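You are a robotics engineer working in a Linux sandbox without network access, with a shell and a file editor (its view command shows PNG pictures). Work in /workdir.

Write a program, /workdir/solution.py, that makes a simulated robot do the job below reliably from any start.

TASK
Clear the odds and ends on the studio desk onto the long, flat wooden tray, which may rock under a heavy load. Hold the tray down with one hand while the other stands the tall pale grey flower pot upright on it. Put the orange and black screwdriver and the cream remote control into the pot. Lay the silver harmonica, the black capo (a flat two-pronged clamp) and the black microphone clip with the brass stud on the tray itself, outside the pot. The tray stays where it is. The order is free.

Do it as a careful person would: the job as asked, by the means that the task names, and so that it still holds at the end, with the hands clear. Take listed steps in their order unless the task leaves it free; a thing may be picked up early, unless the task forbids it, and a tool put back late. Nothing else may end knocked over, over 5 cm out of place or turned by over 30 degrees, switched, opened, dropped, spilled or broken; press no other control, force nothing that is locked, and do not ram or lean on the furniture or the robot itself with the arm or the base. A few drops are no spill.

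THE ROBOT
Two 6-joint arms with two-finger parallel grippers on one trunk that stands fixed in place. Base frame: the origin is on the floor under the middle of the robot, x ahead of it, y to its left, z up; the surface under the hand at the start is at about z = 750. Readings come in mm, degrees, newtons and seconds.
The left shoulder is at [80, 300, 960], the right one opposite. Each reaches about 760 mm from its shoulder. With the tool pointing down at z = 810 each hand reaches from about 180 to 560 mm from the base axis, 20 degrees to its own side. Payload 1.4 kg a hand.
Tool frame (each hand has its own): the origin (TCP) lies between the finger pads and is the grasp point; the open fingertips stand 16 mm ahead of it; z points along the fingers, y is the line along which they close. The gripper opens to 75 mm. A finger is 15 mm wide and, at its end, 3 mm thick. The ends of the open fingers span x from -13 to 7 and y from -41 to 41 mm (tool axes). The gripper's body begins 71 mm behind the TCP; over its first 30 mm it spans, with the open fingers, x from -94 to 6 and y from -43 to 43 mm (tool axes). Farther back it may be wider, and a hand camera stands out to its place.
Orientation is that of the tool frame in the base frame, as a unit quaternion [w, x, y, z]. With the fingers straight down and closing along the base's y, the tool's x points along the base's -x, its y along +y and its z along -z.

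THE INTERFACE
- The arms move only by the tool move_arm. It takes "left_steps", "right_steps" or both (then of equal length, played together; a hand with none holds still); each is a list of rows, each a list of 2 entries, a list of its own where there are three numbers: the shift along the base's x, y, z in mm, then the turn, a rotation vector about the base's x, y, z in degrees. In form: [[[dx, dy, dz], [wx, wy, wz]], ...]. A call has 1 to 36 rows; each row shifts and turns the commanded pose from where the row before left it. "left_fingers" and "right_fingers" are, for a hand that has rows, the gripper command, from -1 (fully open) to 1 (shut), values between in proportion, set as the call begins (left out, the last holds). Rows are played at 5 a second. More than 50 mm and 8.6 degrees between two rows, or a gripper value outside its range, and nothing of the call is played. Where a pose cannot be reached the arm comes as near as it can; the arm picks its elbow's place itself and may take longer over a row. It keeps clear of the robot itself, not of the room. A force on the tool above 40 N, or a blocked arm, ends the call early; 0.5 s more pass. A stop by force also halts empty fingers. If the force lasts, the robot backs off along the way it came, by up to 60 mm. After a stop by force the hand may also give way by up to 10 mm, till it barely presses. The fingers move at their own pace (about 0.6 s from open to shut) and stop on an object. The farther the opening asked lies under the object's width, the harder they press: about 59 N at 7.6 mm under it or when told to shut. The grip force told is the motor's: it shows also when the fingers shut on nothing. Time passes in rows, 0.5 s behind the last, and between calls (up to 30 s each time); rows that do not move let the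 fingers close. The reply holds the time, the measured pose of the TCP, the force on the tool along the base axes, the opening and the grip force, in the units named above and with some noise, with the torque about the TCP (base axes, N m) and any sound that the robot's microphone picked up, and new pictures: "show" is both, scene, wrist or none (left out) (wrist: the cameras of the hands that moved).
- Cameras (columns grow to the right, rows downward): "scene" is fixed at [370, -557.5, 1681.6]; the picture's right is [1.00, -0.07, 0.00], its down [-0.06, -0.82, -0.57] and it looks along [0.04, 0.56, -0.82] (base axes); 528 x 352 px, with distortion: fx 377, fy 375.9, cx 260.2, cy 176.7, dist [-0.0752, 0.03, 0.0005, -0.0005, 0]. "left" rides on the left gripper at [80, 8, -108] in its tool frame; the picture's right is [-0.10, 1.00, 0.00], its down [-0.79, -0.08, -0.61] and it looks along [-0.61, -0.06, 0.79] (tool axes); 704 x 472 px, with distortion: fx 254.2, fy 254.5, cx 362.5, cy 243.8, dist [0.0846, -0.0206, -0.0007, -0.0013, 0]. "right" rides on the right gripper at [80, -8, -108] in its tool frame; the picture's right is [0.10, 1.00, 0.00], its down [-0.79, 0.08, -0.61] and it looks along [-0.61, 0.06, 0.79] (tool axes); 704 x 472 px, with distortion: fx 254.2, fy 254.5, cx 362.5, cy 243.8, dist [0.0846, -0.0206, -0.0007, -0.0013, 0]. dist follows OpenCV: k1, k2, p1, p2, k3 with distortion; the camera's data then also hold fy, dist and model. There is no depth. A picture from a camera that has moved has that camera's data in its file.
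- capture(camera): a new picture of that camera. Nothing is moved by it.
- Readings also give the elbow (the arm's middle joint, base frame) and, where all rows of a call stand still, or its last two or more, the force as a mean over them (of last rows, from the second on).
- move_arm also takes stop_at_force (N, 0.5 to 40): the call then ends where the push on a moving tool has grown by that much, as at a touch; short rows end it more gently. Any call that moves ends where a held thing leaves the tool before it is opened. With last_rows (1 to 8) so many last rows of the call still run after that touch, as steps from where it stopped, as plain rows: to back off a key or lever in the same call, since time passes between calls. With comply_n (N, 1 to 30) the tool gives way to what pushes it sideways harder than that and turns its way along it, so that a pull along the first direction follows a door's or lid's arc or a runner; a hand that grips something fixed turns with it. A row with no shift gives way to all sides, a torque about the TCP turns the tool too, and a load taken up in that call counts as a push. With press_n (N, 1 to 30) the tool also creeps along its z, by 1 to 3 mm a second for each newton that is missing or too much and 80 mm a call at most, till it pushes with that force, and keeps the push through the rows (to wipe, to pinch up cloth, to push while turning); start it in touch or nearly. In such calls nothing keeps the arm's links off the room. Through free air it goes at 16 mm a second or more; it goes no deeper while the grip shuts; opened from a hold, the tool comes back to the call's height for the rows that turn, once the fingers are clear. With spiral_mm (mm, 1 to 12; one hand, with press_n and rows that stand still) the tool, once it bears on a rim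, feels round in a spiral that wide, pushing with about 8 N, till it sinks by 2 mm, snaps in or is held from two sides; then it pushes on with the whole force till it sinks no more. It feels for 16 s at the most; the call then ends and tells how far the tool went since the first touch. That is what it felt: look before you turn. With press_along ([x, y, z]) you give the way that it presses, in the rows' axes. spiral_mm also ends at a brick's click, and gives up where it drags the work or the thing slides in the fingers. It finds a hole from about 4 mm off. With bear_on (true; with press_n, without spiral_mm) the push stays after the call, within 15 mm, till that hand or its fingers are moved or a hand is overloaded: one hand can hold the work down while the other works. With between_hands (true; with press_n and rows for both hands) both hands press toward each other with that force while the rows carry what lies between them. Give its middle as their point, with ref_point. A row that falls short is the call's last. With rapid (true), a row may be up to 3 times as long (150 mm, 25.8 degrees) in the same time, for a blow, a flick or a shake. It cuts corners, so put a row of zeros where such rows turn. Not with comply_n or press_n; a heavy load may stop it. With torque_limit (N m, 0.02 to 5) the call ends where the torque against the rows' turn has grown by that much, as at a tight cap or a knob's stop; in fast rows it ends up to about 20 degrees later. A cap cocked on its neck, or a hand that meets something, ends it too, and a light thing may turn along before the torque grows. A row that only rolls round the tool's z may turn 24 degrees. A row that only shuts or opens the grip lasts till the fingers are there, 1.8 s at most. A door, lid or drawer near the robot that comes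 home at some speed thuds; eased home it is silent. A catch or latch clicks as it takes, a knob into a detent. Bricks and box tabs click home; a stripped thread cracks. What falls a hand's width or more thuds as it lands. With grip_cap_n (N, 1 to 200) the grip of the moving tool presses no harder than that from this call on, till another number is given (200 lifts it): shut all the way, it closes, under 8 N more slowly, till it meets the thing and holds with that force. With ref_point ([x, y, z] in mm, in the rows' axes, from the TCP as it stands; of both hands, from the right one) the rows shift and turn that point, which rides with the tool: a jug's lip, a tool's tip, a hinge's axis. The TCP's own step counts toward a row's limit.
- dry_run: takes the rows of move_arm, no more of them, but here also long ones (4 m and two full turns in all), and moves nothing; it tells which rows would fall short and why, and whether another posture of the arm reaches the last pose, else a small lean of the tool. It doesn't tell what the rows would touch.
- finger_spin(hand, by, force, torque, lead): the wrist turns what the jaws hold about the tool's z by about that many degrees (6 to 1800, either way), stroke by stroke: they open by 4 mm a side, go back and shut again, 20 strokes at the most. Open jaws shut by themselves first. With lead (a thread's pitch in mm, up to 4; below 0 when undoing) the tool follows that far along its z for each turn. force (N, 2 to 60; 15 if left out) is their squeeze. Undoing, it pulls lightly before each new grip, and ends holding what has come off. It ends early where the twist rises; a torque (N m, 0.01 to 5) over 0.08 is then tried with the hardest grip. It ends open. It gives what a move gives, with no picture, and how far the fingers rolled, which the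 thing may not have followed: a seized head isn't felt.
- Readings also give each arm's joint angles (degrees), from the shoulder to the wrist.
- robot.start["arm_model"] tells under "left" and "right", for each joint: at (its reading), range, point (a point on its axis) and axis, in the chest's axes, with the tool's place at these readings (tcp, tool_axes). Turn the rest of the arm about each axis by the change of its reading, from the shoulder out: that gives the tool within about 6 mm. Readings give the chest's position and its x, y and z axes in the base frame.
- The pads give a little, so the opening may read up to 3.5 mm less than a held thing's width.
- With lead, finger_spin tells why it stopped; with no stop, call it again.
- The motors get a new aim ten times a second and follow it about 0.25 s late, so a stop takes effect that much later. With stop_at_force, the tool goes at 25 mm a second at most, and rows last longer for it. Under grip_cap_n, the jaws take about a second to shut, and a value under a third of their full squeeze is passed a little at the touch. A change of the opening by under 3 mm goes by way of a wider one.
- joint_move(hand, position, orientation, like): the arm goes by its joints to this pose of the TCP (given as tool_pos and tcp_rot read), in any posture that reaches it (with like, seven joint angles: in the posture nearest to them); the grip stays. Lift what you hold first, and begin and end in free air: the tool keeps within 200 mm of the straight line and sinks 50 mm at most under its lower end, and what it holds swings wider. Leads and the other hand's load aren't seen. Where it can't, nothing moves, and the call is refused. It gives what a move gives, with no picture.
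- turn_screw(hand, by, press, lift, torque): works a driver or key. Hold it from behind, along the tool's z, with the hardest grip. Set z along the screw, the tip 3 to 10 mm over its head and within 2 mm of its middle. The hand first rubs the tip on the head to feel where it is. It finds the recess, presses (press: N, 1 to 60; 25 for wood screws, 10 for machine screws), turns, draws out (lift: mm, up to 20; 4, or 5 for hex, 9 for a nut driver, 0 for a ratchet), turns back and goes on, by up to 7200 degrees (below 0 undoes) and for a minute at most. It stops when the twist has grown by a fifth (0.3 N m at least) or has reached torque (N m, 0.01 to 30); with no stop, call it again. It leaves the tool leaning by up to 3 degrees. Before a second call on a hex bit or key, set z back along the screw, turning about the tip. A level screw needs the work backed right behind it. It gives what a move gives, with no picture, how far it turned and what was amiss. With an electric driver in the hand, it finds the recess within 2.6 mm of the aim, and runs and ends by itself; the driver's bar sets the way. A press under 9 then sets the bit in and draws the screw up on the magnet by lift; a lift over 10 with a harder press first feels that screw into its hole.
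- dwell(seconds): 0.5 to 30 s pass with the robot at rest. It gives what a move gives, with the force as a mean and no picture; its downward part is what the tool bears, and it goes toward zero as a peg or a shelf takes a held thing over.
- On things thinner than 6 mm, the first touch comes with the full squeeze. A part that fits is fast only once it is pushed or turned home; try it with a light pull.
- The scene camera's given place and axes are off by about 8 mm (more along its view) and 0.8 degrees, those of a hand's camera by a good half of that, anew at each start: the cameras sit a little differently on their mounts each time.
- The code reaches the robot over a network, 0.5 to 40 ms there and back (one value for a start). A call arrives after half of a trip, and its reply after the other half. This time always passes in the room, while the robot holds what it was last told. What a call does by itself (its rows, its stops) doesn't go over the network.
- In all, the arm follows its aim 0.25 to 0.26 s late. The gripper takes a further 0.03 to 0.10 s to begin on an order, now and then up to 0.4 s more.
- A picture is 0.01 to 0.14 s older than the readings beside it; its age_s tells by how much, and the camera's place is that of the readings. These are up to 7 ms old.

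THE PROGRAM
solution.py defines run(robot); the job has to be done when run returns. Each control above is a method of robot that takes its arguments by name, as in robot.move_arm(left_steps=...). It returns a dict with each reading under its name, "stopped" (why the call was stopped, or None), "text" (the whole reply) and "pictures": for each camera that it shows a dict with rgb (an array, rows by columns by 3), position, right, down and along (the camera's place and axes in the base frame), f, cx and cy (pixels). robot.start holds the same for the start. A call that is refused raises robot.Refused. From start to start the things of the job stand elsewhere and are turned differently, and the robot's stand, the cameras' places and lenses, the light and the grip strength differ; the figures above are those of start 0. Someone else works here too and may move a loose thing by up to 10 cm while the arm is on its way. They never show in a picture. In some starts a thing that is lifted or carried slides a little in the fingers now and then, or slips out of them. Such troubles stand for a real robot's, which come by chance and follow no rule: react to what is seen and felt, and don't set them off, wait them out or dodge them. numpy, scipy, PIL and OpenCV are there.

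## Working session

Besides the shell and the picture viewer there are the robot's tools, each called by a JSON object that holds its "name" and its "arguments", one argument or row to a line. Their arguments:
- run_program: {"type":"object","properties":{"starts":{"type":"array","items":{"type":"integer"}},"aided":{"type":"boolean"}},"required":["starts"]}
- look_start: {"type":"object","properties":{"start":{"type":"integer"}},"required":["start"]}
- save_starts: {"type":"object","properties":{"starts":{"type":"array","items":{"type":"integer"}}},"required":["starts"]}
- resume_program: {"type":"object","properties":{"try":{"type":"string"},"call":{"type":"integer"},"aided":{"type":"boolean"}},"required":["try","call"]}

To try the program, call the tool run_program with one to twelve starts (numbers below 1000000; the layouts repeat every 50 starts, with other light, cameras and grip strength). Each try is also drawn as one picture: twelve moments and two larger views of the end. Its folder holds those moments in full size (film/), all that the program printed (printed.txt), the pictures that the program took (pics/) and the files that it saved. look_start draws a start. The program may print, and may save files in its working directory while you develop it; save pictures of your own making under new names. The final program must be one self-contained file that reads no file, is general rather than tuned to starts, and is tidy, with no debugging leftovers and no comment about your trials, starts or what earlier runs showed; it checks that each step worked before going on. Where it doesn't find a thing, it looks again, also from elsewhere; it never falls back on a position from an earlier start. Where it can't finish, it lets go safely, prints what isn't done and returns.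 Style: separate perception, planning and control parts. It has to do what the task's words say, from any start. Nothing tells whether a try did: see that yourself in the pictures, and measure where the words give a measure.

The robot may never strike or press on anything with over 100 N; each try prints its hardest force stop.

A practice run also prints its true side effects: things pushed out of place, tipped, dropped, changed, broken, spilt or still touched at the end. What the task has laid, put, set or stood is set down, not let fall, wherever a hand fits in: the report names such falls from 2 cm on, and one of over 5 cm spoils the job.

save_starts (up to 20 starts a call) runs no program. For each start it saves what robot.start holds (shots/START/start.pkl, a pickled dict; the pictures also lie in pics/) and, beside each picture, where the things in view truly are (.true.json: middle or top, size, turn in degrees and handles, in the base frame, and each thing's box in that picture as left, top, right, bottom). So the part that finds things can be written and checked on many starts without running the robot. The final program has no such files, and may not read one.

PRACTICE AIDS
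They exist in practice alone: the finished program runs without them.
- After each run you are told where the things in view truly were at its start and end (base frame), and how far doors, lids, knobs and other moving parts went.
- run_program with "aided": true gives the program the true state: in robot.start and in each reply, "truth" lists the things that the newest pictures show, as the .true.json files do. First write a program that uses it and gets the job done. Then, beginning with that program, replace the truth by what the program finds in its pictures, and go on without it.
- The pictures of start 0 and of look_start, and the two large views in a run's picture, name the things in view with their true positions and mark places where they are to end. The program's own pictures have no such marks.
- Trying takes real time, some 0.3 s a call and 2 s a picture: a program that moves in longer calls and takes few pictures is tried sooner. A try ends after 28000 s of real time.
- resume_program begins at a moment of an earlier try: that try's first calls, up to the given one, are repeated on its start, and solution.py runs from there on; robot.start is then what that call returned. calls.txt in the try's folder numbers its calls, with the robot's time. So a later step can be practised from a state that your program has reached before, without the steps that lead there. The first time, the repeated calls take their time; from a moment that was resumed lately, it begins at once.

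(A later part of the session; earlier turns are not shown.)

```bash
cd /workdir && sed -n 420,460p src/e_control.py && cat src/d_planning.py
```

```text
    def unload_here(self):
        """Lowers what a hand holds until it touches something, and lets go."""
        arms, grasp = self.arms, self.load.grasp
        start = arms.pose(grasp.hand)
        lowest = (start @ grasp.on_thing.inverse()).apply(self.load.shape.points)[:, 2].min()
        arms.move(grasp.hand, [start.shifted((DESK_Z - lowest) * UP)], 4, stop_at_force=10)
        self.let_go(Delivery(arms.pose(grasp.hand), HOVER, 0))

    def recover(self):
        """Empties the hands and takes them away; tells whether it is safe to go on."""
        for step in (self.unload, self.unload, self.unload_here, self.unload):
            if self.load:
                self.attempt(step)
        return (not self.load and (self.attempt(self.clear_hands) or self.attempt(self.clear_hands))
                and self.attempt(self.locate, POT))

    def clear_desk(self):
        for _ in range(ROUNDS):
            for shape, _ in itertools.product(ORDER, range(TRIES)):
                if shape not in self.finished and not self.attempt(self.clear_away, shape) and not self.recover():
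                    return
            if self.attempt(self.review) and self.finished == set(ORDER):
                return

    def work(self):
        if self.attempt(self.survey) or self.attempt(self.survey):
            self.clear_desk()
            self.attempt(self.clear_hands)


def run(robot):
    worker = Worker(robot)
    worker.work()
    undone = [shape.name for shape in ORDER if shape not in worker.finished]
    print("Not done: " + ", ".join(undone) + "." if undone else "Everything is on the tray.")


# =============================================================================
# Planning
# =============================================================================

HOVER = 55.0        # how far short of a grasp the hand stops to look
TIP_MARGIN = 3.0    # how far the fingertips keep from what they are not to touch
BLOCKED = -10.0     # the slack of a pose that cannot be taken
POT_LANE = 26.0     # how far behind the tray's middle line the pot is lowered, to miss the raised strip
HOLD_OPENING = 16.0
FINGERTIP = np.array([[7, 0, 15], [5.5, 0, 16.3], [-6.5, 0, 15], [-13, 0, 7]])
FINGERTIP_THICKNESS = 3.2
COARSE_HAND = (np.array([(0, 0, -5), (-30, 0, -50), (-44, 0, -90), (-44, 0, -150), (70, 0, -110)]),
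               [45, 65, 75, 55, 35])
RESTS = {hand: tool_pose((280, 290 * SIDE[hand], 960)) for hand in HANDS}
# The boom microphone hangs over the desk's right end, above the hand cameras' sight (tray frame).
BOOM, BOOM_RADIUS = np.linspace((435, -39, 338), (615, -3, 338), 7), 35.0
# The gear is this high at its edge and at most; the screens at the back rise beyond that.
GEAR_EDGE, GEAR_TOP, LEAD_TOP, SCREENS_FROM = 22.0, 42.0, 3.0, 190.0


def polyline(corners, spacing):
    return np.vstack([np.linspace(a, b, int(np.linalg.norm(np.subtract(b, a)) / spacing) + 2)[:-1]
                      for a, b in zip(corners, corners[1:])] + [corners[-1:]])


def both_fingers(points, opening):
    points = points + [0, opening / 2, 0]
    return np.vstack([points, points * [1, -1, 1]])


def fingertips(opening):
    return both_fingers(np.vstack([FINGERTIP, FINGERTIP + [0, FINGERTIP_THICKNESS, 0]]), opening)


def finger_edges(opening):
    pad = [(9, 0, -66), (7, 0, -12), *FINGERTIP, (-40, 0, -24), (-75, 0, -66)]
    back = [(8, 23, -54), (7, 7, -12), *(FINGERTIP + [0, FINGERTIP_THICKNESS, 0]), (-40, 5, -24),
            (-80, 23, -58), (-80, 23, -72), (8, 23, -72)]
    return both_fingers(np.vstack([polyline(pad, 8), polyline(back, 8)]), opening)


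def hand_balls(hand, opening, load=()):
    """Middles (tool frame) and radii of balls that cover the hand and its load, with a margin."""
    body = [polyline([(6, 43, z), (-94, 43, z), (-94, -43, z), (6, -43, z), (6, 43, z)], 16) for z in (-68, -101)]
    edges = np.vstack([finger_edges(opening)] + body)
    margins = TIP_MARGIN + 0.07 * np.maximum(np.hypot(edges[:, 0], edges[:, 2] - 16) - 16, 0)
    camera_and_motor = np.array([(80, 8 * SIDE[hand], -108, 26), (55, 0, -122, 18), (25, 0, -135, 18),
                                 (-44, 0, -120, 50), (-44, 0, -160, 50)])
    load = np.reshape(load, (-1, 3))
    return (np.vstack([edges, camera_and_motor[:, :3], load]),
            np.r_[margins, camera_and_motor[:, 3], 8 + 0.05 * np.linalg.norm(load, axis=1)])


def arm_balls(arm, angles, hand_model):
    """The balls of a hand and its arm in the base frame, for many postures."""
    p, R, joints, _ = arm.chain.forward(angles)
    links = np.concatenate([np.linspace(joints[:, 1], joints[:, 2], 4, axis=1)[:, 1:],
                            np.linspace(joints[:, 2], joints[:, 3], 8, axis=1)[:, 1:], joints[:, 4:5]], 1)
    points, radii = hand_model
    return (np.concatenate([p[:, None] + points @ R.transpose(0, 2, 1), links], 1),
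            np.r_[radii, np.full(links.shape[1], 56.0)])


def distance_to(shape, pose, points):
    """A lower bound of the distance from points to a thing."""
    local = pose.local(points)
    radius, z = np.hypot(local[..., 0], local[..., 1]), local[..., 2]
    if shape is POT:
        wall = abs(radius - np.interp(z, POT_LEVELS, POT_RADII) + POT_WALL / 2) - POT_WALL / 2
        return np.where(z > POT_HEIGHT, np.hypot(np.maximum(wall, 0), z - POT_HEIGHT), wall)
    distance = np.maximum(radius - shape.radius, z - shape.height)
    near = distance < 60
    distance[near] = np.min([(local[near] @ faces[:, :3].T + faces[:, 3]).max(1) for faces in shape.faces], 0)
    return distance


class Room:
    """The free space for one arm, with the things at given poses and the other arm in a given posture."""

    def __init__(self, scene, poses, hand, other_angles):
        self.scene, self.poses, self.hand, self.arm = scene, poses, hand, scene.calibration.arms[hand]
        points, self.other_radii = arm_balls(scene.calibration.arms[OTHER[hand]], other_angles, COARSE_HAND)
        self.other_points = points[0]
        self.gear, self.leads = scene.gear_distances()

    def slack(self, points, radii):
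        """How far each set of balls keeps from everything; below zero if it cuts into something."""
        scene, height = self.scene, points[..., 2] - DESK_Z
        gear, on_tray = scene.grid.lookup(self.gear, points), scene.tray.local(points)
        top = np.minimum(GEAR_EDGE + 0.7 * np.maximum(-gear, 0), GEAR_TOP)
        off_tray = (abs(on_tray[..., :2]) - BED_HIGH).max(-1)
        distances = [np.maximum(gear, height - top),
                     np.maximum(scene.grid.lookup(self.leads, points), height - LEAD_TOP),
                     np.maximum(gear, 0.65 * (height - GEAR_TOP - 1.15 * (on_tray[..., 1] - SCREENS_FROM))),
                     np.maximum(np.maximum(off_tray, on_tray[..., 1] - BED_LOW[1]), height - TRAY_STRIP),
                     np.maximum(abs(off_tray + 2) - 2, height - TRAY_BED)]
        distances += [distance_to(shape, pose, points) for shape, pose in self.poses.items()]
        centres = np.vstack([scene.tray.apply(BOOM), self.other_points])
        for centre, radius in zip(centres, np.r_[np.full(len(BOOM), BOOM_RADIUS), self.other_radii + 10]):
            if (abs(points[..., 1] - centre[1]) < radius + 70).any():
                distances.append(np.sqrt(((points - centre) ** 2).sum(-1)) - radius)
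        self.dbg = (np.array(distances) - radii, points)  #DBG
        sunk = height - TRAY_BED * (off_tray < -4) < radii - TIP_MARGIN - 0.5
        return (np.min(distances, 0) - radii).clip(max=np.where(sunk, BLOCKED, np.inf)).min(-1)

    def slack_in(self, angles, opening, load=()):
        model = hand_balls(self.hand, opening, load)
        return np.concatenate([self.slack(*arm_balls(self.arm, angles[i:i + 400], model))
                               for i in range(0, len(angles), 400)])

    def judge(self, strokes, opening, leeway=0):
        """A cost for each row of poses that the empty hand passes; infinite if one is out of reach or blocked.

        The leeway is taken off the margins.
        """
        costs = np.zeros(len(strokes))
        for poses in zip(*strokes):
            alive = np.flatnonzero(costs < np.inf)
            if not len(alive):
                break
            angles, reached = self.arm.postures([poses[i] for i in alive])
            slack = np.full(len(alive), BLOCKED)
            if reached.any():
                slack[reached] = self.slack_in(angles[reached], opening) + leeway
            stretch = (np.maximum(45 - angles[:, 2], 0) / 11) ** 3
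            tightness = np.where(slack < 0, np.inf, 3 * np.exp(-abs(slack) / 3))
            costs[alive] = np.maximum(costs[alive], stretch + tightness)
        return costs

    def route(self, start, goal, opening, load=()):
        """Poses along a free way between two poses, or None; from a road map whose roads are tested on demand."""
        ends, _ = self.arm.chain.solve([start, goal], offsets=self.arm.errors[:6])
        between = [self.arm.chain.pose(q) for q in np.linspace(*ends, 4)] + [RESTS[self.hand]]
        vias = [Pose(place.p + shift, facing.R) for place in between for facing in between
                for shift in lattice([0, -70], [0, 80 * SIDE[self.hand]], [0, 35, 90, 170])]
        angles, reached = self.arm.postures(vias)
        nodes = np.vstack([ends, angles[reached]])
        slack = self.slack_in(nodes, opening, load)
        keep = np.r_[True, True, slack[2:] > 10]
        nodes, slack = nodes[keep], np.minimum(slack[keep], 10)
        places = self.arm.chain.forward(nodes)[0]
        lengths = np.maximum(np.linalg.norm(places[:, None] - places, axis=2), 3 * abs(nodes[:, None] - nodes).max(2))
        over_edge = np.maximum(20 - self.scene.front_edge.local(places)[:, 0], 0) * (len(load) > 0)
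        costs = lengths + 20 + 3 * (over_edge + over_edge[:, None])

        def free(a, b):
            gone = np.linspace(0, lengths[a, b], int(lengths[a, b] / 10) + 3)
            wanted = np.minimum(np.minimum(slack[a] + 0.1 * gone, slack[b] + 0.1 * gone[::-1]) - 2, 6)
            return (self.slack_in(np.linspace(nodes[a], nodes[b], len(gone)), opening, load) >= wanted).all()

        tested = set()
        for _ in range(1500):
            after = dijkstra(costs, indices=1, return_predecessors=True)[1]
            if after[0] < 0:
                break
            roads = [(0, after[0])]
            while roads[-1][1] != 1:
                roads.append((roads[-1][1], after[roads[-1][1]]))
            blocked = [road for road in roads if road not in tested and not free(*road)]
            tested.update(roads)
            for a, b in blocked:
                costs[a, b] = costs[b, a] = 0
            if not blocked:
                steps = np.vstack([np.linspace(nodes[a], nodes[b], int(lengths[a, b] / 19) + 2)[1:] for a, b in roads])
                return [self.arm.chain.pose(q) for q in steps[:-1]] + [goal]
        return None


@dataclass(eq=False)
class Grasp:
    """A way for one hand to take a grip."""
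    hand: str
    grip: Grip
    opening: float
    bite: float             # how far the fingertips reach past the grip's point
    on_thing: Pose          # the tool in the thing's frame
    retreat: np.ndarray     # the direction that the hand comes from, in the thing's frame
    cost: float

    def pose(self, thing_pose, back=0.0):
        return thing_pose @ self.on_thing.shifted(back * self.retreat)

    @property
    def release_opening(self):
        return min(self.opening, self.grip.width + max(12, 36 - self.grip.width))


@dataclass(eq=False)
class Delivery:
    """The hand comes straight down from above to where it lets go."""
    release: Pose
    rise: float
    cost: float

    @property
    def above(self):
        return self.release.shifted(self.rise * UP)

    @property
    def clear(self):
        return self.release.shifted(max(self.rise, HOVER) * UP)


def hanging_cost(shape, tool):
    """How badly a thing held by a tool at this pose would hang down into the pot.

    It goes in deepest if its far end lies ahead of the fingers and on the camera's side.
    """
    aside, _, ahead = max(tool.local(shape.points), key=np.linalg.norm)
    depth = np.hypot(aside, ahead) + 0.6 * ahead + (40 if aside > 0 else -45)
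    return (max(POT_HEIGHT - depth, 0) / 25) ** 2


def grasps_on(shape, hand):
    """All ways to pinch a thing that lies free."""
    grasps = []
    for grip in shape.grips:
        rolls, pitches = range(-grip.most_roll, grip.most_roll + 1, 5), (-55, -50, -45, *range(-40, 31, 10))
        for opening, flip, roll, pitch in lattice(grip.openings, (-90, 90), rolls, pitches):
            frame = turn(grip.across * UP) @ turn([0, grip.lean + roll, 0]) @ turn(flip * UP)
            R, retreat = frame @ turn([0, pitch, 0]) @ TOOL_DOWN, frame[:, 2]
            tips = (fingertips(opening) - [0, 0, 10]) @ R.T
            reach = -(tips @ retreat).min()
            bite = min(grip.bite[1], reach + (grip.at[2] + tips[:, 2].min()) / retreat[2])
            pose = Pose(grip.at + (reach - bite) * retreat - 10 * R[:, 2], R)
            if bite >= grip.bite[0] and distance_to(shape, Pose(), pose.apply(finger_edges(opening))).min() > 1:
                cost = (grip.cost + (grip.openings[0] - opening) / 5 + (roll / 12) ** 2 + (pitch / 35) ** 2
                        + (grip.bite[1] - bite) / 4 + (hanging_cost(shape, pose) if shape in FOR_POT else 0))
                grasps.append(Grasp(hand, grip, opening, bite, pose, retreat, cost))
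                if abs(pitch) >= 30 and shape is not POT:
                    grasps.append(replace(grasps[-1], retreat=retreat + pitch / 70 * frame[:, 0], cost=cost + 0.2))
    return grasps


def ways_into_pot(shape, grasp):
    """Tool poses (pot frame, pointing along x) that hold a thing as deep in the pot as can be, with rise and cost."""
    load = grasp.on_thing.local(shape.points)
    points, radii = hand_balls(grasp.hand, grasp.release_opening, load)
    ways = []
    far_end = max(load, key=np.linalg.norm)
    for lean, ahead in lattice(range(30, 96, 5), range(-50, 41, 10)):
        R = tool_pose((0, 0, 0), 180 * (far_end[0] < 0), lean_y=-lean).R
        end = min(load @ R.T, key=lambda point: point[2])
        gaps = np.arange(POT_HEIGHT - POT_FLOOR + 36, 0, -4)
        places = np.c_[0 * gaps + ahead, 0 * gaps, POT_FLOOR + gaps - end[2]]
        slack = np.minimum.accumulate((distance_to(POT, Pose(), places[:, None] + points @ R.T) - radii).min(1))
        off_middle = abs(ahead + end[0]) / 25
        costs = np.where(slack > 0, (gaps / 18) ** 2 + 3 * np.exp(-abs(slack) / 4) + off_middle ** 2, np.inf)
        best = costs.argmin()
        if gaps[best] < 140:
            ways.append((Pose(places[best], R), gaps[0] - gaps[best], costs[best]))
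    return sorted(ways, key=lambda way: way[2])[:8]


def cheapest(options, extra_costs, count):
    """The best few options, each with its extra cost added."""
    priced = [replace(option, cost=option.cost + extra)
              for option, extra in zip(options, extra_costs) if extra < np.inf]
    return sorted(priced, key=lambda option: option.cost)[:count]


class Planner:
    """Chooses grasps, places and viewpoints."""

    def __init__(self, scene):
        self.scene = scene
        self.grasps_on, self.ways_into_pot = cache(grasps_on), cache(ways_into_pot)

    def room(self, hand, poses, without=None, other_pose=None):
        """The free space for a hand, while the other one is at rest or at a given pose."""
        angles, _ = self.scene.calibration.arms[OTHER[hand]].postures([other_pose or RESTS[OTHER[hand]]])
        poses = {shape: pose for shape, pose in poses.items() if shape is not without}
        if POT in poses and SCREWDRIVER in self.scene.in_pot:
            poses[POT_CROWN] = poses[POT]
        return Room(self.scene, poses, hand, angles)

    def grasps(self, shape, hand, poses, leeway):
        """The grasps that a hand can get to, with their costs."""
        room, found = self.room(hand, poses, without=shape), []
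        for opening in {opening for grip in shape.grips for opening in grip.openings}:
            grasps = [grasp for grasp in self.grasps_on(shape, hand) if grasp.opening == opening]
            strokes = [[grasp.pose(poses[shape], back) for back in (0, HOVER, 12)] for grasp in grasps]
            costs = room.judge(strokes, opening, leeway)
            found += [(grasp.cost + cost, grasp) for grasp, cost in zip(grasps, costs) if cost < np.inf]
        return found

    def transfer(self, shape, poses, pot_place, surcharge=lambda grasp: 0, leeway=0):
        """Cost, grasp and delivery of the best way to take a thing where it belongs, or None."""
        best = None
        grasps = [(cost + surcharge(grasp), grasp)
                  for hand in HANDS for cost, grasp in self.grasps(shape, hand, poses, leeway)]
        for tries, (cost, grasp) in enumerate(sorted(grasps, key=lambda priced: priced[0])[:30]):
            if best and (tries >= 4 or cost > best[0]):
                break
            for delivery in self.deliveries(shape, grasp, poses, pot_place)[:1]:
                if not best or cost + delivery.cost < best[0]:
                    best = cost + delivery.cost, grasp, delivery
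        return best

    def best_transfer(self, shape, pot_place, failed_grasps):
        """Grasp and delivery for a thing, or None.  Margins are narrowed only where they leave no good way."""
        def surcharge(grasp):
            return sum(1 + (failed.hand == grasp.hand) for failed in failed_grasps if failed.grip is grasp.grip)

        least, best = np.inf, None
        for leeway, penalty in ((0, 0), (2.5, 25), (5, 100)):
            plan = least > penalty and self.transfer(shape, self.scene.poses, pot_place, surcharge, leeway)
            if plan and plan[0] + penalty < least:
                least, best = plan[0] + penalty, plan[1:]
        planned(self, shape, best and (least, *best))  #DBG
        return best

    def deliveries(self, shape, grasp, poses, pot_place):
        """The best few ways to set down a thing that is held so."""
        room = self.room(grasp.hand, poses, without=shape)
        if shape in FOR_POT:
            options = [Delivery(flat_pose(*pot_place, heading) @ pose, rise, cost + (heading / 150) ** 2)
                       for pose, rise, cost in self.ways_into_pot(shape, grasp) for heading in range(-120, 121, 15)]
        elif shape is POT:
            # The pot may swivel a little between the pads; that should take it along the tray, not across it.
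            releases = {yaw: grasp.pose(flat_pose(*pot_place, yaw)) for yaw in range(-60, 61, 10)}
            options = [Delivery(pose, 35, (yaw / 35) ** 2 + 2 * (pose.R[:, 1] @ self.scene.tray.R[:, 0]) ** 2)
                       for yaw, pose in releases.items()]
        else:
            options = [Delivery(grasp.pose(pose), HOVER - TRAY_BED, cost)
                       for cost, pose in self.places_on_tray(shape, poses[shape], room.poses, pot_place)]
        for first in range(0, len(options), 150):
            batch = options[first:first + 150]
            costs = room.judge([[option.release, option.clear] for option in batch], grasp.release_opening)
            if costs.min() < np.inf:
                return cheapest(batch, costs, 5)
        return []

    def places_on_tray(self, shape, now, others, pot_place):
        """Free poses on the tray's bed with their costs, the best first: the things leave room for the pot."""
        tray = self.scene.tray
        spots = lattice(range(-190, 191, 10), range(-25, 48, 12), range(-90, 91, 15))
        middles = tray.apply(np.c_[spots[:, :2], np.full(len(spots), TRAY_BED)])
        facings = turn(np.outer(now.yaw + spots[:, 2], UP))
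        points = middles[:, None] + shape.outline @ facings.transpose(0, 2, 1)
        local = tray.local(points)[..., :2]
        border = np.minimum(local - BED_LOW, BED_HIGH - local).min((1, 2))
        apart = from_pot = np.linalg.norm(points - pot_place, axis=2).min(1) - POT_RADII[1]
        for other, pose in others.items():
            sides = ConvexHull(pose.apply(other.outline)[:, :2]).equations
            apart = np.minimum(apart, (points[..., :2] @ sides[:, :2].T + sides[:, 2]).min(1).max(1))
        costs = ((from_pot.max() - from_pot) / 30 + (spots[:, 1] + 25) / 60
                 + np.linalg.norm(middles - now.p, axis=1) / 250 + (spots[:, 2] / 100) ** 2
                 + 1.5 * np.exp(-abs(border - 10) / 6) + 3 * np.exp(-abs(apart - 10) / 6))
        return [(costs[i], Pose(middles[i], facings[i])) for i in np.argsort(costs) if min(border[i], apart[i]) > 10]

    def pot_place(self, poses):
        """Where on the tray the pot leaves the best ways for the things that are to go into it."""
        places = [self.scene.tray.apply([along, POT_LANE, TRAY_BED]) for along in (30, 10, 60, 85, 110, 135, -50, -110)]
        costs = []
        for place in places:
            gap = min([100] + [np.hypot(*(pose.apply(shape.outline) - place)[:, :2].T).min() - POT_RADII[1]
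                               for shape, pose in poses.items() if shape is not POT])
            plans = [self.transfer(shape, poses if shape is POT else {**poses, POT: Pose(place)}, place)
                     for shape in (POT, *FOR_POT) if shape in poses and gap > 8]
            costs.append(sum(plan[0] if plan else 100 for plan in plans) + 1000 * np.exp(-max(gap - 8, 0) / 1.5))
            note("   pot place", self.scene.tray.local(place)[0].round(), round(gap), [plan and round(plan[0]) for plan in plans])  #DBG
            if costs[-1] < 14:
                break
        return places[np.argmin(costs)]

    def tray_hold(self, hand, carrier_pose, pot_place):
        """A pose whose fingertips rest on the tray, well away from the pot's place and the hand that brings it."""
        room = self.room(hand, {**self.scene.poses, POT: Pose(pot_place)}, other_pose=carrier_pose)
        holds = []
        for x, y, yaw, lean in lattice(range(-195, 196, 15), (-64, -35, -10, 20, 55), (0, -45, 45), (0, -20)):
            spot = self.scene.tray.apply([x, y, TRAY_BED if y > BED_LOW[1] else TRAY_STRIP])
            R = turn(yaw * UP) @ TOOL_DOWN @ turn([0, lean, 0])
            aside = SIDE[hand] * (spot - pot_place)[1]
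            cost = abs(yaw) / 90 + abs(lean) / 40 + (y / 45) ** 2 + 4 * np.exp(-aside / 120)
            holds.append((cost, Pose(spot - (fingertips(HOLD_OPENING) @ R.T)[:, 2].min() * UP, R)))
        costs, poses = zip(*sorted(holds, key=lambda hold: hold[0])[:450])
        costs += room.judge([[pose.shifted(5 * UP), pose.shifted(HOVER * UP)] for pose in poses], HOLD_OPENING + 10)
        if costs.min() == np.inf:
            raise Trouble("there is no room to hold the tray down")
        return poses[costs.argmin()]

    def viewpoint(self, xy):
        """The hand and the pose for a good look down at a place, or None."""
        place, found = np.r_[xy, DESK_Z], []
        choices = lattice(range(-100, 101, 20), (-15, 0, 15), (5, -5, -15, -30),
                          (230, 280, 330, 370, 410), (-0.3, -0.45))
        angles, distances, slants = choices[:, :3], choices[:, 3], choices[:, 4]
        sights = unit(np.outer(slants, [1, 0, 0]) + UP) * distances[:, None]
        for hand in HANDS:
            mount, room = nominal_mount(hand).p, self.room(hand, self.scene.poses)
            poses = [tool_pose(place, *facing) @ Pose(-sight - mount) for facing, sight in zip(angles, sights)]
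            eyes = np.array([pose.apply(mount) for pose in poses])
            costs = room.judge([[pose, pose.shifted(-15 * UP)] for pose in poses], FULL_OPENING)
            costs += (8 * (1 - unit(eyes - place)[:, 2]) + abs(angles[:, 0]) / 100 + abs(distances - 290) / 60
                      - 4 * slants - SIDE[hand] * xy[1] / 300)
            if POT in self.scene.poses:
                lines = np.linspace(place + ring(40, 20, 8), eyes[:, None], 24)
                costs += 8 * (distance_to(POT, self.scene.poses[POT], lines).min(0) < 3).mean(1)
            found.append((costs.min(), hand, poses[costs.argmin()]))
        cost, hand, pose = min(found, key=lambda option: option[0])
        return (hand, pose) if cost < np.inf else None
```

```bash
cd /workdir && cat src/c_perception.py
```

```text
# =============================================================================
# Perception
# =============================================================================

# Lightness, warmth and redness, counted from the desk's: middle and spread.
COLOURS = {"desk": ((-0.05, 0.0, 0.005), (0.32, 0.08, 0.03)),
           "tray": ((0.36, -0.255, 0.07), (0.16, 0.05, 0.025)),
           "shade": ((-0.8, -0.08, 0.035), (0.22, 0.07, 0.028)),
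           "black": ((-1.15, -0.3, 0.12), (0.42, 0.22, 0.06)),
           "orange": ((-0.1, 0.5, 0.16), (0.35, 0.2, 0.06)),
           "brass": ((-0.2, 0.4, -0.28), (0.4, 0.3, 0.1)),
           "cream": ((0.35, -0.47, 0.085), (0.22, 0.06, 0.025)),
           "silver": ((-0.15, -0.44, 0.11), (0.5, 0.11, 0.03)),
           "pale": ((0.1, -0.42, 0.115), (0.3, 0.15, 0.03))}
WOODS = ("desk", "tray")
# Dark brown is the desk in deep shade, or a black thing that mirrors it.
IN_SHADE = {"desk": 0.9, "wood": 0.6, "black": 0.5, "silver": 0.1}
ANY_COLOUR = 2.0
DEEPEST_SHADOW = 0.9
LEAST_MATCH, SURE_MATCH = 0.45, 0.5
CLEAR_GAIN = 1.24       # how many times better the pot must fit with a lean for the lean to be believed
EXPECTATION = 0.13      # what a match gains by being where the thing is thought to be


def desk_tones(view):
    pixels = view.project(Grid(*WORK_AREA, 5).points(DESK_Z))
    return sample(view.tone, pixels)[sample(view.clear, pixels) > 0.99]


class Palette:
    """Tells colours apart whatever a camera's cast and a picture's exposure are, with the desk as the measure."""

    def __init__(self, views):
        self.desk = {}
        for hand in HANDS:
            tones = np.vstack([desk_tones(v) for v in views if v.hand == hand])
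            tones = tones[tones[:, 0] > np.median(tones[:, 0]) - 0.2]
            self.desk[hand] = np.median(tones[abs(tones[:, 1] - np.percentile(tones[:, 1], 80)) < 0.1], 0)

    def label(self, view):
        """Gives the view, for each colour, how sure each pixel is to have it rather than that of the wood."""
        desk = self.desk[view.hand].copy()
        tones = desk_tones(view)
        tones = tones[(abs(tones - desk) < (0.7, 0.08, 0.08)).all(1)]
        if len(tones) > 50:
            desk[0] = np.median(tones[:, 0])
        odds = {}
        for colour, (middle, spread) in COLOURS.items():
            off = (view.tone - np.float32(desk + middle)) / np.float32(spread)
            odds[colour] = (1 + (off * off).sum(2) / 5) ** -4 / np.float32(np.prod(spread))
        light = view.tone[..., 0]
        for colour in WOODS:
            odds[colour] *= np.clip((light - np.float32(desk[0] - DEEPEST_SHADOW)) / 0.4, 0, 1) ** 3
        for colour in ("black", "silver"):
            odds[colour] += 20 * np.clip((np.float32(desk[0] - 0.7) - light) / 0.4, 0, 1)
        pale, shade = odds.pop("pale"), odds.pop("shade")
        wood, everything = odds["desk"] + odds["tray"], sum(odds.values()) + ANY_COLOUR
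        sure = {colour: own / (everything if colour in WOODS else own + wood + ANY_COLOUR)
                for colour, own in odds.items()}
        sure["wood"] = wood / everything
        for colour, share in IN_SHADE.items():
            sure[colour] += (share - sure[colour]) * shade / (shade + everything)
        roughness = cv2.GaussianBlur(abs(light - cv2.GaussianBlur(light, (0, 0), 3)), (0, 0), 3)
        sure["pale"] = pale / (pale + odds["desk"] + odds["black"] + ANY_COLOUR)
        sure["smooth"] = sure["pale"] / (1 + (roughness / 0.04) ** 4)
        view.colours = {colour: np.uint8(255 * values + 0.5) for colour, values in sure.items()}
        return view


def sharpness(view, points):
    """How finely, and how squarely from above, a view shows level places."""
    offsets = view.camera.p - points
    return 1e5 * np.maximum(offsets[..., 2], 0) ** 2 / (offsets * offsets).sum(-1) ** 2


def paint(image, corners, value):
    """Fills the convex hull of (column, row) corners."""
    cv2.fillConvexPoly(image, cv2.convexHull(np.rint(corners * 16).astype(np.int32)), value, cv2.LINE_8, 4)


def surroundings(covered, cell):
    """The band round a covered area."""
    distance = cv2.distanceTransform(np.uint8(~covered), cv2.DIST_L2, 3) * cell
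    return (distance > 2.5) & (distance < 9)


def footprint(shape, pose, grid, eye=None):
    """Number (from 1) of the part that covers each cell, seen from an eye or else from high above."""
    eye = pose.p + 1e5 * UP if eye is None else eye
    parts = [pose.apply(points) for _, points in shape.parts]
    labels = np.zeros(grid.shape, np.uint8)
    for i in np.argsort([-np.linalg.norm(points.mean(0) - eye) for points in parts]):
        paint(labels, ((cast(parts[i], eye, pose.p[2])[:, :2] - grid.low) / grid.cell)[:, ::-1], int(i) + 1)
    return labels


def silhouette(view, shape, pose):
    """Mask of the pixels that a thing covers in a view, and a few more."""
    mask = np.zeros(view.clear.shape, np.uint8)
    for _, points in shape.parts:
        inside = np.vstack([points, (points + points.mean(0)) / 2])
        pixels = view.project(pose.apply(inside))
        if (pixels[:, 0] > -900).sum() > 2:
            paint(mask, pixels[pixels[:, 0] > -900], 1)
    return cv2.dilate(mask, np.ones((7, 7), np.uint8))


def cast(points, eye, z):
    """Where the lines from an eye through points meet a level."""
    return eye + (points - eye) * (z - eye[2]) / np.minimum(points[:, 2:] - eye[2], -5)


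def plan_view(masks, grid, z, colours):
    """Maps of colours on a level, from the masked pixels of all views together, and how well each cell was seen."""
    points = grid.points(z)
    sums, seen = {colour: np.zeros(grid.shape, np.float32) for colour in colours}, np.full(grid.shape, 1e-3)
    for view, mask in masks.items():
        pixels = view.project(points)
        weight = sample(mask, pixels) * sharpness(view, points) ** 2
        seen += weight
        for colour in colours:
            sums[colour] += weight * view.colour(colour, pixels)
    return {colour: np.float32(total / seen) for colour, total in sums.items()}, seen


def likely_poses(shape, views, grid, allowed, count, around="wood"):
    """The best places (x, y, yaw) for a shape's footprint on the colour maps."""
    names = np.array([""] + [colour for colour, _ in shape.parts])
    maps, _ = plan_view({v: v.clear for v in views}, grid, DESK_Z + shape.height / 2, {around, *names[1:]})
    for colour, values in maps.items():
        values[~allowed] = 0.7 if colour == around else 0.2
    half = np.ceil((shape.radius + 10) / grid.cell) * grid.cell
    patch = Grid((-half, -half), (half + 1, half + 1), grid.cell)
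    best, yaws = np.zeros(grid.shape), np.zeros(grid.shape)
    for yaw in np.arange(-180, 180, min(12, 300 / shape.radius)):
        painted = names[footprint(shape, flat_pose(0, 0, 0, yaw), patch)]
        masks = {colour: np.float32(painted == colour) for colour in set(names[1:])}
        inside = (sum(cv2.filter2D(maps[colour], -1, mask / mask.sum() ** 0.5) for colour, mask in masks.items())
                  / sum(mask.sum() ** 0.5 for mask in masks.values()))
        band = np.float32(surroundings(painted != "", grid.cell))
        score = inside * cv2.filter2D(maps[around], -1, band / band.sum()) * allowed
        yaws[score > best], best = yaw, np.maximum(best, score)
    peaks = np.argwhere((best == ndimage.maximum_filter(best, int(40 / grid.cell))) & (best > 0.15))
    peaks = sorted(map(tuple, peaks), key=lambda cell: -best[cell])[:count]
    return [(*grid.xy[cell], yaws[cell]) for cell in peaks]


def climb(score, start, steps, strides):
    """Pattern search for the highest score: up to so many strides with these steps, then with ever finer ones."""
    best, top = np.array(start, float), score(np.array(start, float))
    moves = np.diag(steps)[np.nonzero(steps)]
    for size in (1, 0.5, 0.25, 0.125):
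        for _ in range(strides):
            before = top
            for step in np.vstack([moves, -moves]) * size:
                value = score(best + step)
                if value > top:
                    best, top = best + step, value
            if top == before:
                break
    return best, top


class Patch:
    """What one view shows round a thing's place, laid out on the surface under it."""

    def __init__(self, view, shape, pose):
        self.shape, self.eye = shape, view.camera.p
        outline = cast(pose.apply(shape.points), self.eye, pose.p[2])[:, :2]
        self.grid = Grid(outline.min(0) - 20, outline.max(0) + 20, 0.6)
        pixels = view.project(self.grid.points(pose.p[2]))
        self.weight = sample(view.of_desk, pixels) * np.float32(sharpness(view, pose.p))
        names = ["wood"] + [colour for colour, _ in shape.parts]
        colours = list(dict.fromkeys(names))
        self.colour_of_part = np.array([colours.index(name) for name in names])
        self.maps = np.array([self.weight * view.colour(colour, pixels) for colour in colours])

    def painted(self, pose):
        return self.colour_of_part[footprint(self.shape, pose, self.grid, self.eye)]

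    def agreement(self, pose):
        return np.take_along_axis(self.maps, self.painted(pose)[None], 0).sum()

    def tally(self, pose, lenient):
        """Agreeing and seen area of the band round the thing, and of each of its colours.

        The band should show wood.  If lenient, other colours count nearly as much, and even the thing's
        main colour counts a little, since glare and neighbours may share it.
        """
        labels, maps = self.painted(pose), list(self.maps)
        areas = [surroundings(labels > 0, self.grid.cell)] + [labels == n for n in range(1, len(maps))]
        if lenient:
            main = maps[1 + np.argmax([area.sum() for area in areas[1:]])]
            maps[0] = np.maximum(maps[0], 0.75 * self.weight - 0.4 * main)
        return np.array([[agreeing[area].sum(), self.weight[area].sum()] for agreeing, area in zip(maps, areas)])


def visibility(view, shape, pose):
    return sample(view.of_desk, view.project(pose.apply(shape.points))).mean()


def shows_well(view, shape, pose):
    if shape is POT:
        return sample(view.clear, view.project(pose.p + ring(POT_RADII[-1], POT_HEIGHT))).mean() > 0.4
    return visibility(view, shape, pose) > 0.9 and sharpness(view, pose.p) > 0.7


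def fit_thing(shape, pose, views, strides=6, expected=False):
    """The pose near a guess at which a lying thing best fits the views, and how well it does (0 to 1).

    Where the thing is expected, the fit keeps close to the guess and is judged leniently.
    """
    worth = {v: visibility(v, shape, pose) ** 2 * sharpness(v, pose.p) for v in views}
    patches = [Patch(v, shape, pose) for v in sorted(views, key=worth.get)[-4:]
               if worth[v] > max(0.04, 0.15 * max(worth.values()))]
    if not patches:
        return pose, 0.0

    def posed(x):
        return flat_pose(x[0], x[1], pose.p[2], x[2])

    def score(x):
        return sum(patch.agreement(posed(x)) for patch in patches) - pull * ((x[:2] - pose.p[:2]) ** 2).sum()

    pull = 8e-4 * expected * sum(patch.weight[patch.painted(pose) > 0].sum() for patch in patches)
    best, _ = climb(score, (*pose.p[:2], pose.yaw), (3, 3, 240 / shape.radius), strides)
    agreeing, seen = (sum(patch.tally(posed(best), expected) for patch in patches) + (0, 1e-6)).T
    shown = min(1.0, 2 * max(visibility(v, shape, posed(best)) for v in views))
    shares = np.maximum(agreeing / seen, 0.05)
    return posed(best), shown * shares[0] * np.exp(np.average(np.log(shares[1:]), weights=seen[1:] ** 0.5))


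def pot_paleness(views, feet):
    """How much of a pot's body, standing at each of these places, the views show smooth and pale."""
    body = feet[:, None] + np.vstack([ring(radius - 18, z, 5) for radius, z in ((62, 30), (67, 90), (71, 150))])
    total, seen = np.zeros(len(feet)), np.full(len(feet), 3.0)
    for view in views:
        pixels = view.project(body)
        clear = sample(view.clear, pixels)
        total, seen = total + (clear * view.colour("smooth", pixels)).sum(1), seen + clear.sum(1)
    return total / seen


def pot_contrast(views, feet, R):
    """How clearly the views show the rim and the sides of a pot with this orientation at each of these places."""
    total, seen = np.zeros(len(feet)), np.full(len(feet), 15.0)
    levels = np.linspace(25, 175, 12)
    radii = np.interp(levels, POT_LEVELS, POT_RADII)
    rim = np.array([ring(POT_RADII[-1] + off, POT_HEIGHT, 24) for off in (2.5, -2.5, -2.5 - POT_WALL, 2.5 - POT_WALL)])
    for view in views:
        dx, dy, dz = ((view.camera.p - feet) @ R).T
        aside = np.arccos(np.minimum((POT_RADII[-1] + 0.07 * (dz - POT_HEIGHT)) / np.hypot(dx, dy), 1))
        pairs = [np.broadcast_to(np.hstack([rim[:2], rim[2:]]), (len(feet), 2, 48, 3))]
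        for bearing in (np.arctan2(dy, dx) + aside, np.arctan2(dy, dx) - aside):
            outward = np.c_[np.cos(bearing), np.sin(bearing), 0 * bearing][:, None, None]
            pairs.append(outward * (radii + [[2.5], [-2.5]])[..., None] + levels[:, None] * UP)
        pixels = view.project(feet[:, None, None] + np.concatenate(pairs, 2) @ R.T)
        tones, clear = sample(view.tone, pixels), sample(view.clear, pixels).min(1)
        step = np.linalg.norm((tones[:, 0] - tones[:, 1]) * (1, 2, 2), axis=2)
        edge = view.colour("pale", pixels[:, 1]) * step ** 2 / (step ** 2 + 0.1 ** 2)
        total, seen = total + (clear * edge).sum(1), seen + clear.sum(1)
    return total / seen


def fit_pot(feet, views, strides=6):
    """The pot's pose near the best of these places, and how well it fits (0 to 1).

    It is taken to stand straight, unless it fits clearly better leaning.
    """
    paleness = pot_paleness(views, feet)
    palest = np.argsort(paleness)[-2500:]
    foot = feet[palest[(paleness[palest] * pot_contrast(views, feet[palest], np.eye(3)) ** 2).argmax()]]

    def posed(x):
        """The pose that belongs to a place of the mouth and a lean about x and y."""
        return Pose(x[:3], turn([*x[3:], 0])) @ Pose(-POT_HEIGHT * UP)

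    def score(x):
        pose = posed(x)
        return pot_contrast(views, pose.p[None], pose.R)[0] - 3e-4 * ((pose.p[2] - foot[2]) ** 2 + x[3:] @ x[3:])

    def best_with(lean):
        R = turn(lean)
        mouths = best[:3] + 0.3 * POT_HEIGHT * (R[:, 2] - UP) + lattice(range(-9, 10, 3), range(-9, 10, 3), (-4, 0, 4))
        return np.r_[mouths[pot_contrast(views, mouths - POT_HEIGHT * R[:, 2], R).argmax()], lean[:2]]

    best, contrast = climb(score, (*foot + POT_HEIGHT * UP, 0, 0), (3, 3, 2, 0, 0), strides)
    start = max(map(best_with, np.vstack([ring(3.5, 0, 8), ring(7, 0, 16)])), key=score)
    leaning, leaning_contrast = climb(score, start, (3, 3, 2, 1, 1), strides)
    fit_pot.dbg = (contrast, leaning_contrast, leaning[3:])  #DBG
    if leaning_contrast > CLEAR_GAIN * contrast:
        best, contrast = leaning, leaning_contrast
    return posed(best), contrast * min(1.0, pot_paleness(views, posed(best).p[None])[0] / 0.35)


def pot_contents(view, pose):
    """The shares of the pot's mouth in which a view from above shows orange, and corners: the pot itself has none."""
    mouth = np.zeros(view.clear.shape, np.uint8)
    opening = view.project(pose.apply(ring(POT_RADII[-1] - POT_WALL - 6, POT_HEIGHT)))
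    if (opening[:, 0] > -900).sum() > 2:
        paint(mouth, opening[opening[:, 0] > -900], 1)
    inside = mouth * cv2.erode(view.clear, np.ones((15, 15)))
    corners = cv2.cornerMinEigenVal(cv2.GaussianBlur(view.tone[..., 0], (0, 0), 1), 9) > 1.5e-3
    return [(inside * marked).sum() / (inside.sum() + 1) for marked in (view.colours["orange"] > 127, corners)]


def find_tray(views):
    grid = Grid(*WORK_AREA, 3)
    for x, y, yaw in likely_poses(TRAY, views, grid, np.ones(grid.shape, bool), 1, around="desk"):
        return flat_pose(x, y, DESK_Z, yaw % 180 - 180)
    raise Trouble("the tray is not to be seen")


def find_front_edge(views, tray):
    """The desk's front edge as a pose on it, with x pointing onto the desk."""
    grid = Grid(tray.p[:2] - (190, 450), tray.p[:2] + (-40, 450), 1.5)
    desk = plan_view({v: v.clear for v in views}, grid, DESK_Z, ["desk"])[0]["desk"]
    line = block([-3, 3], np.arange(-440, 440, 4), [0]).reshape(2, -1, 3)

    def contrast(edge):
        off, on = grid.lookup(desk, edge.apply(line)).mean(1)
        return on - off

    return max((flat_pose(tray.p[0] - back, tray.p[1], DESK_Z, yaw)
                for back, yaw in lattice(np.arange(60, 160, 1.5), np.arange(-4, 4.1, 0.2))), key=contrast)


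def signed_distance(mask, cell):
    """Distance to a masked area, below zero inside it."""
    outside, inside = (cv2.distanceTransform(np.uint8(m), cv2.DIST_L2, 5) for m in (~mask, mask))
    return (outside - inside + np.where(mask, 0.5, -0.5)) * cell


def around(place):
    """The area in which a thing may be that was moved from a place, or fell there."""
    return place[:2] - 170, place[:2] + 170


class Scene:
    """What is known of the desk: the tray, where the things are, and the gear that is in the way."""

    def __init__(self, calibration, views):
        self.calibration, self.survey, self.close_ups = calibration, views, []
        calibration.fit_mounts(views)
        calibration.adjust(views)
        self.palette = Palette(views)
        for view in views:
            self.palette.label(view)
            view.features = None
        self.tray = calibration.adjust(views, find_tray(views))
        self.front_edge = find_front_edge(views, self.tray)
        self.grid = Grid(*WORK_AREA, 2)
        self.poses = {}         # where each thing is thought to be
        self.lost = set()       # things that have not been seen there
        self.in_pot = set()     # things that left the fingers over the pot
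        self.overview, self.sightings, self.gear = views, [], None
        self.take_in(views)

    def take_in(self, views):
        """Finds all things anew in views of the whole desk."""
        found = [shape for shape in (POT, SCREWDRIVER, REMOTE, HARMONICA, CAPO, CLIP)
                 if shape not in self.in_pot and self.find(shape, views)]
        self.overview, self.sightings, self.gear = views, [(shape, self.poses[shape]) for shape in found], None

    def level_at(self, xy):
        on_tray = (abs(self.tray.local([*xy, DESK_Z])[:2]) < BED_HIGH).all()
        return DESK_Z + TRAY_BED * on_tray

    def on_tray(self, shape):
        """Whether a thing rests level, with all that it rests on over the tray."""
        pose = self.poses[shape]
        base, low = (ring(POT_RADII[0] - 3, 0), BED_LOW) if shape is POT else (0.9 * shape.outline, -BED_HIGH)
        points = self.tray.local(pose.apply(base))[:, :2]
        return pose.tilt < 4 and ((points > low) & (points < BED_HIGH + 3)).all()

    def learn_from(self, view):
        """Makes the arms' models right for the posture in which a close view was taken."""
        self.close_ups = self.close_ups[-7:] + [view]
        self.calibration.adjust(self.survey + self.close_ups, self.tray, settled=True)

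    def prepare(self, views):
        """Gives each view its colours, and marks the pixels that show the desk."""
        for view in views:
            if view.colours is None:
                self.palette.label(view)
            rows, columns = view.clear.shape
            pixels = lattice(np.arange(1.5, rows, 4), np.arange(1.5, columns, 4))[:, ::-1]
            depth = self.front_edge.local(view.on_level(pixels, DESK_Z))[:, 0].reshape(len(range(2, rows, 4)), -1)
            view.of_desk = view.clear * (cv2.resize(depth, (columns, rows)) > 2)
            if POT in self.poses:
                view.of_desk *= 1 - silhouette(view, POT, self.poses[POT])

    def fit_in_place(self, shape, views, strides=6):
        known = self.poses[shape]
        if shape is POT:
            feet = Grid(known.p[:2] - 4 * strides, known.p[:2] + 4 * strides + 1, 4).points(self.level_at(known.p[:2]))
            return fit_pot(feet.reshape(-1, 3), views, strides)
        return fit_thing(shape, known, views, strides, expected=True)

    def fit_within(self, shape, views, area):
        grid = Grid(*np.clip(area, *REACH_AREA), 5 if shape is POT else 2)
        allowed = self.front_edge.local(grid.points(DESK_Z))[..., 0] > 2
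        if shape is POT:
            return fit_pot(grid.points(DESK_Z + TRAY_BED / 2)[allowed], views)
        for other in self.poses.keys() - self.lost - {shape}:
            allowed &= footprint(other, self.poses[other], grid) == 0
        fits = [fit_thing(shape, flat_pose(x, y, self.level_at((x, y)), yaw), views)
                for x, y, yaw in likely_poses(shape, views, grid, allowed, 4)]
        fits = [(pose, match * (1 - 0.35 * self.share_on_gear(shape, pose)))
                for pose, match in fits if grid.lookup(allowed, pose.p)]
        note("   fits", [(p.p[:2].round(), round(p.yaw), round(float(q), 2)) for p, q in fits])  #DBG
        return max(fits, key=lambda fit: fit[1], default=(Pose(), 0))

    def share_on_gear(self, shape, pose):
        """How much of a thing at this pose would lie on gear; told only for things that the overview showed."""
        if all(shape is not known for known, _ in self.sightings):
            return 0.0
        return (self.grid.lookup(self.gear_distances()[0], pose.apply(0.7 * shape.points)) < 0).mean()

    def accept(self, shape, pose, match):
        seen(self, shape, pose, match)  #DBG
        if match < LEAST_MATCH:
            self.lost.add(shape)
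            return False
        self.poses[shape] = pose
        self.lost.discard(shape)
        self.in_pot.discard(shape)
        if not self.on_tray(shape) and all(pose.gap(former)[0] > 10 for _, former in self.sightings):
            self.sightings.append((shape, pose))
            self.gear = None
        return True

    def check(self, shape, views):
        """Whether the views show a thing at or near its place; its pose is then brought up to date."""
        self.prepare(views)
        pose, match = self.fit_in_place(shape, views)
        match *= pose.gap(self.poses[shape])[0] < 20
        fits = [(pose, match + EXPECTATION)]
        if match < 0.7:
            fits.append(self.fit_within(shape, views, around(self.poses[shape].p)))
        return self.accept(shape, *max(fits, key=lambda fit: fit[1]))

    def find(self, shape, views, area=REACH_AREA):
        """Whether the views show a thing anywhere in an area; its pose is then brought up to date."""
        self.prepare(views)
        return self.accept(shape, *self.fit_within(shape, views, area))

    def follow(self, views):
        """Follows each thing that the views happen to show well away from its place; returns those things."""
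        self.prepare(views)
        moved = set()
        for shape in self.poses.keys() - self.lost:
            known = self.poses[shape]
            good = [view for view in views if shows_well(view, shape, known)]
            match_here = self.fit_in_place(shape, good, strides=1)[1] if good else 1.0
            if match_here < SURE_MATCH:
                pose, match = self.fit_within(shape, good, around(known.p))
                note("   follow", shape.name, round(known.gap(pose)[0]), f"q{match_here:.2f}/{match:.2f}")  #DBG
                if match > max(SURE_MATCH, match_here + EXPECTATION):
                    self.accept(shape, pose, match)
                    moved.add(shape)
        return moved

    def expect(self, shape, pose):
        """Takes a thing that left the fingers at this pose to be right under it, until it is seen."""
        self.poses[shape] = flat_pose(*pose.p[:2], self.level_at(pose.p[:2]), pose.yaw * (shape is not POT))
        self.lost.add(shape)
        if shape in FOR_POT and self.poses[shape].gap(self.poses[POT])[0] < POT_RADII[-1] + 30:
            self.in_pot.add(shape)

    def shows_in_pot(self, shape, view):
        """Whether a view from above shows a thing inside the pot."""
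        self.prepare([view])
        orange, corners = pot_contents(view, self.fit_in_place(POT, [view], strides=2)[0])
        note("   inpot", f"{orange:.4f} {corners:.4f}")  #DBG
        return orange > 0.006 if shape is SCREWDRIVER else corners > 0.012

    def gear_distances(self):
        """Maps of the distance to the gear and to the leads: all but the bare desk, the tray and the things."""
        if self.gear is None:
            masks = {view: view.of_desk.copy() for view in self.overview}
            for (view, mask), sighting in itertools.product(masks.items(), self.sightings):
                mask *= 1 - silhouette(view, *sighting)
            maps, seen = plan_view(masks, self.grid, DESK_Z + 2, ["desk", "tray"])
            by_tray = signed_distance(footprint(TRAY, self.tray, self.grid) > 0, self.grid.cell) < 8
            nearest_seen = ndimage.distance_transform_edt(seen < 0.02, return_distances=False, return_indices=True)
            taken = (maps["desk"] + np.where(by_tray, 1, 0.25) * maps["tray"] < 0.3)[tuple(nearest_seen)]
            taken &= self.front_edge.local(self.grid.points(DESK_Z))[..., 0] > 8
            for sighting in self.sightings:
                taken &= signed_distance(footprint(*sighting, self.grid) > 0, self.grid.cell) > 3
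            pieces, _ = ndimage.label(taken, np.ones((3, 3)))
            bulky = ndimage.binary_opening(taken, np.ones((5, 5)))
            slim = taken & (np.bincount(pieces.ravel())[pieces] > 25)
            self.gear = signed_distance(bulky, self.grid.cell), signed_distance(slim, self.grid.cell)
        return self.gear
```

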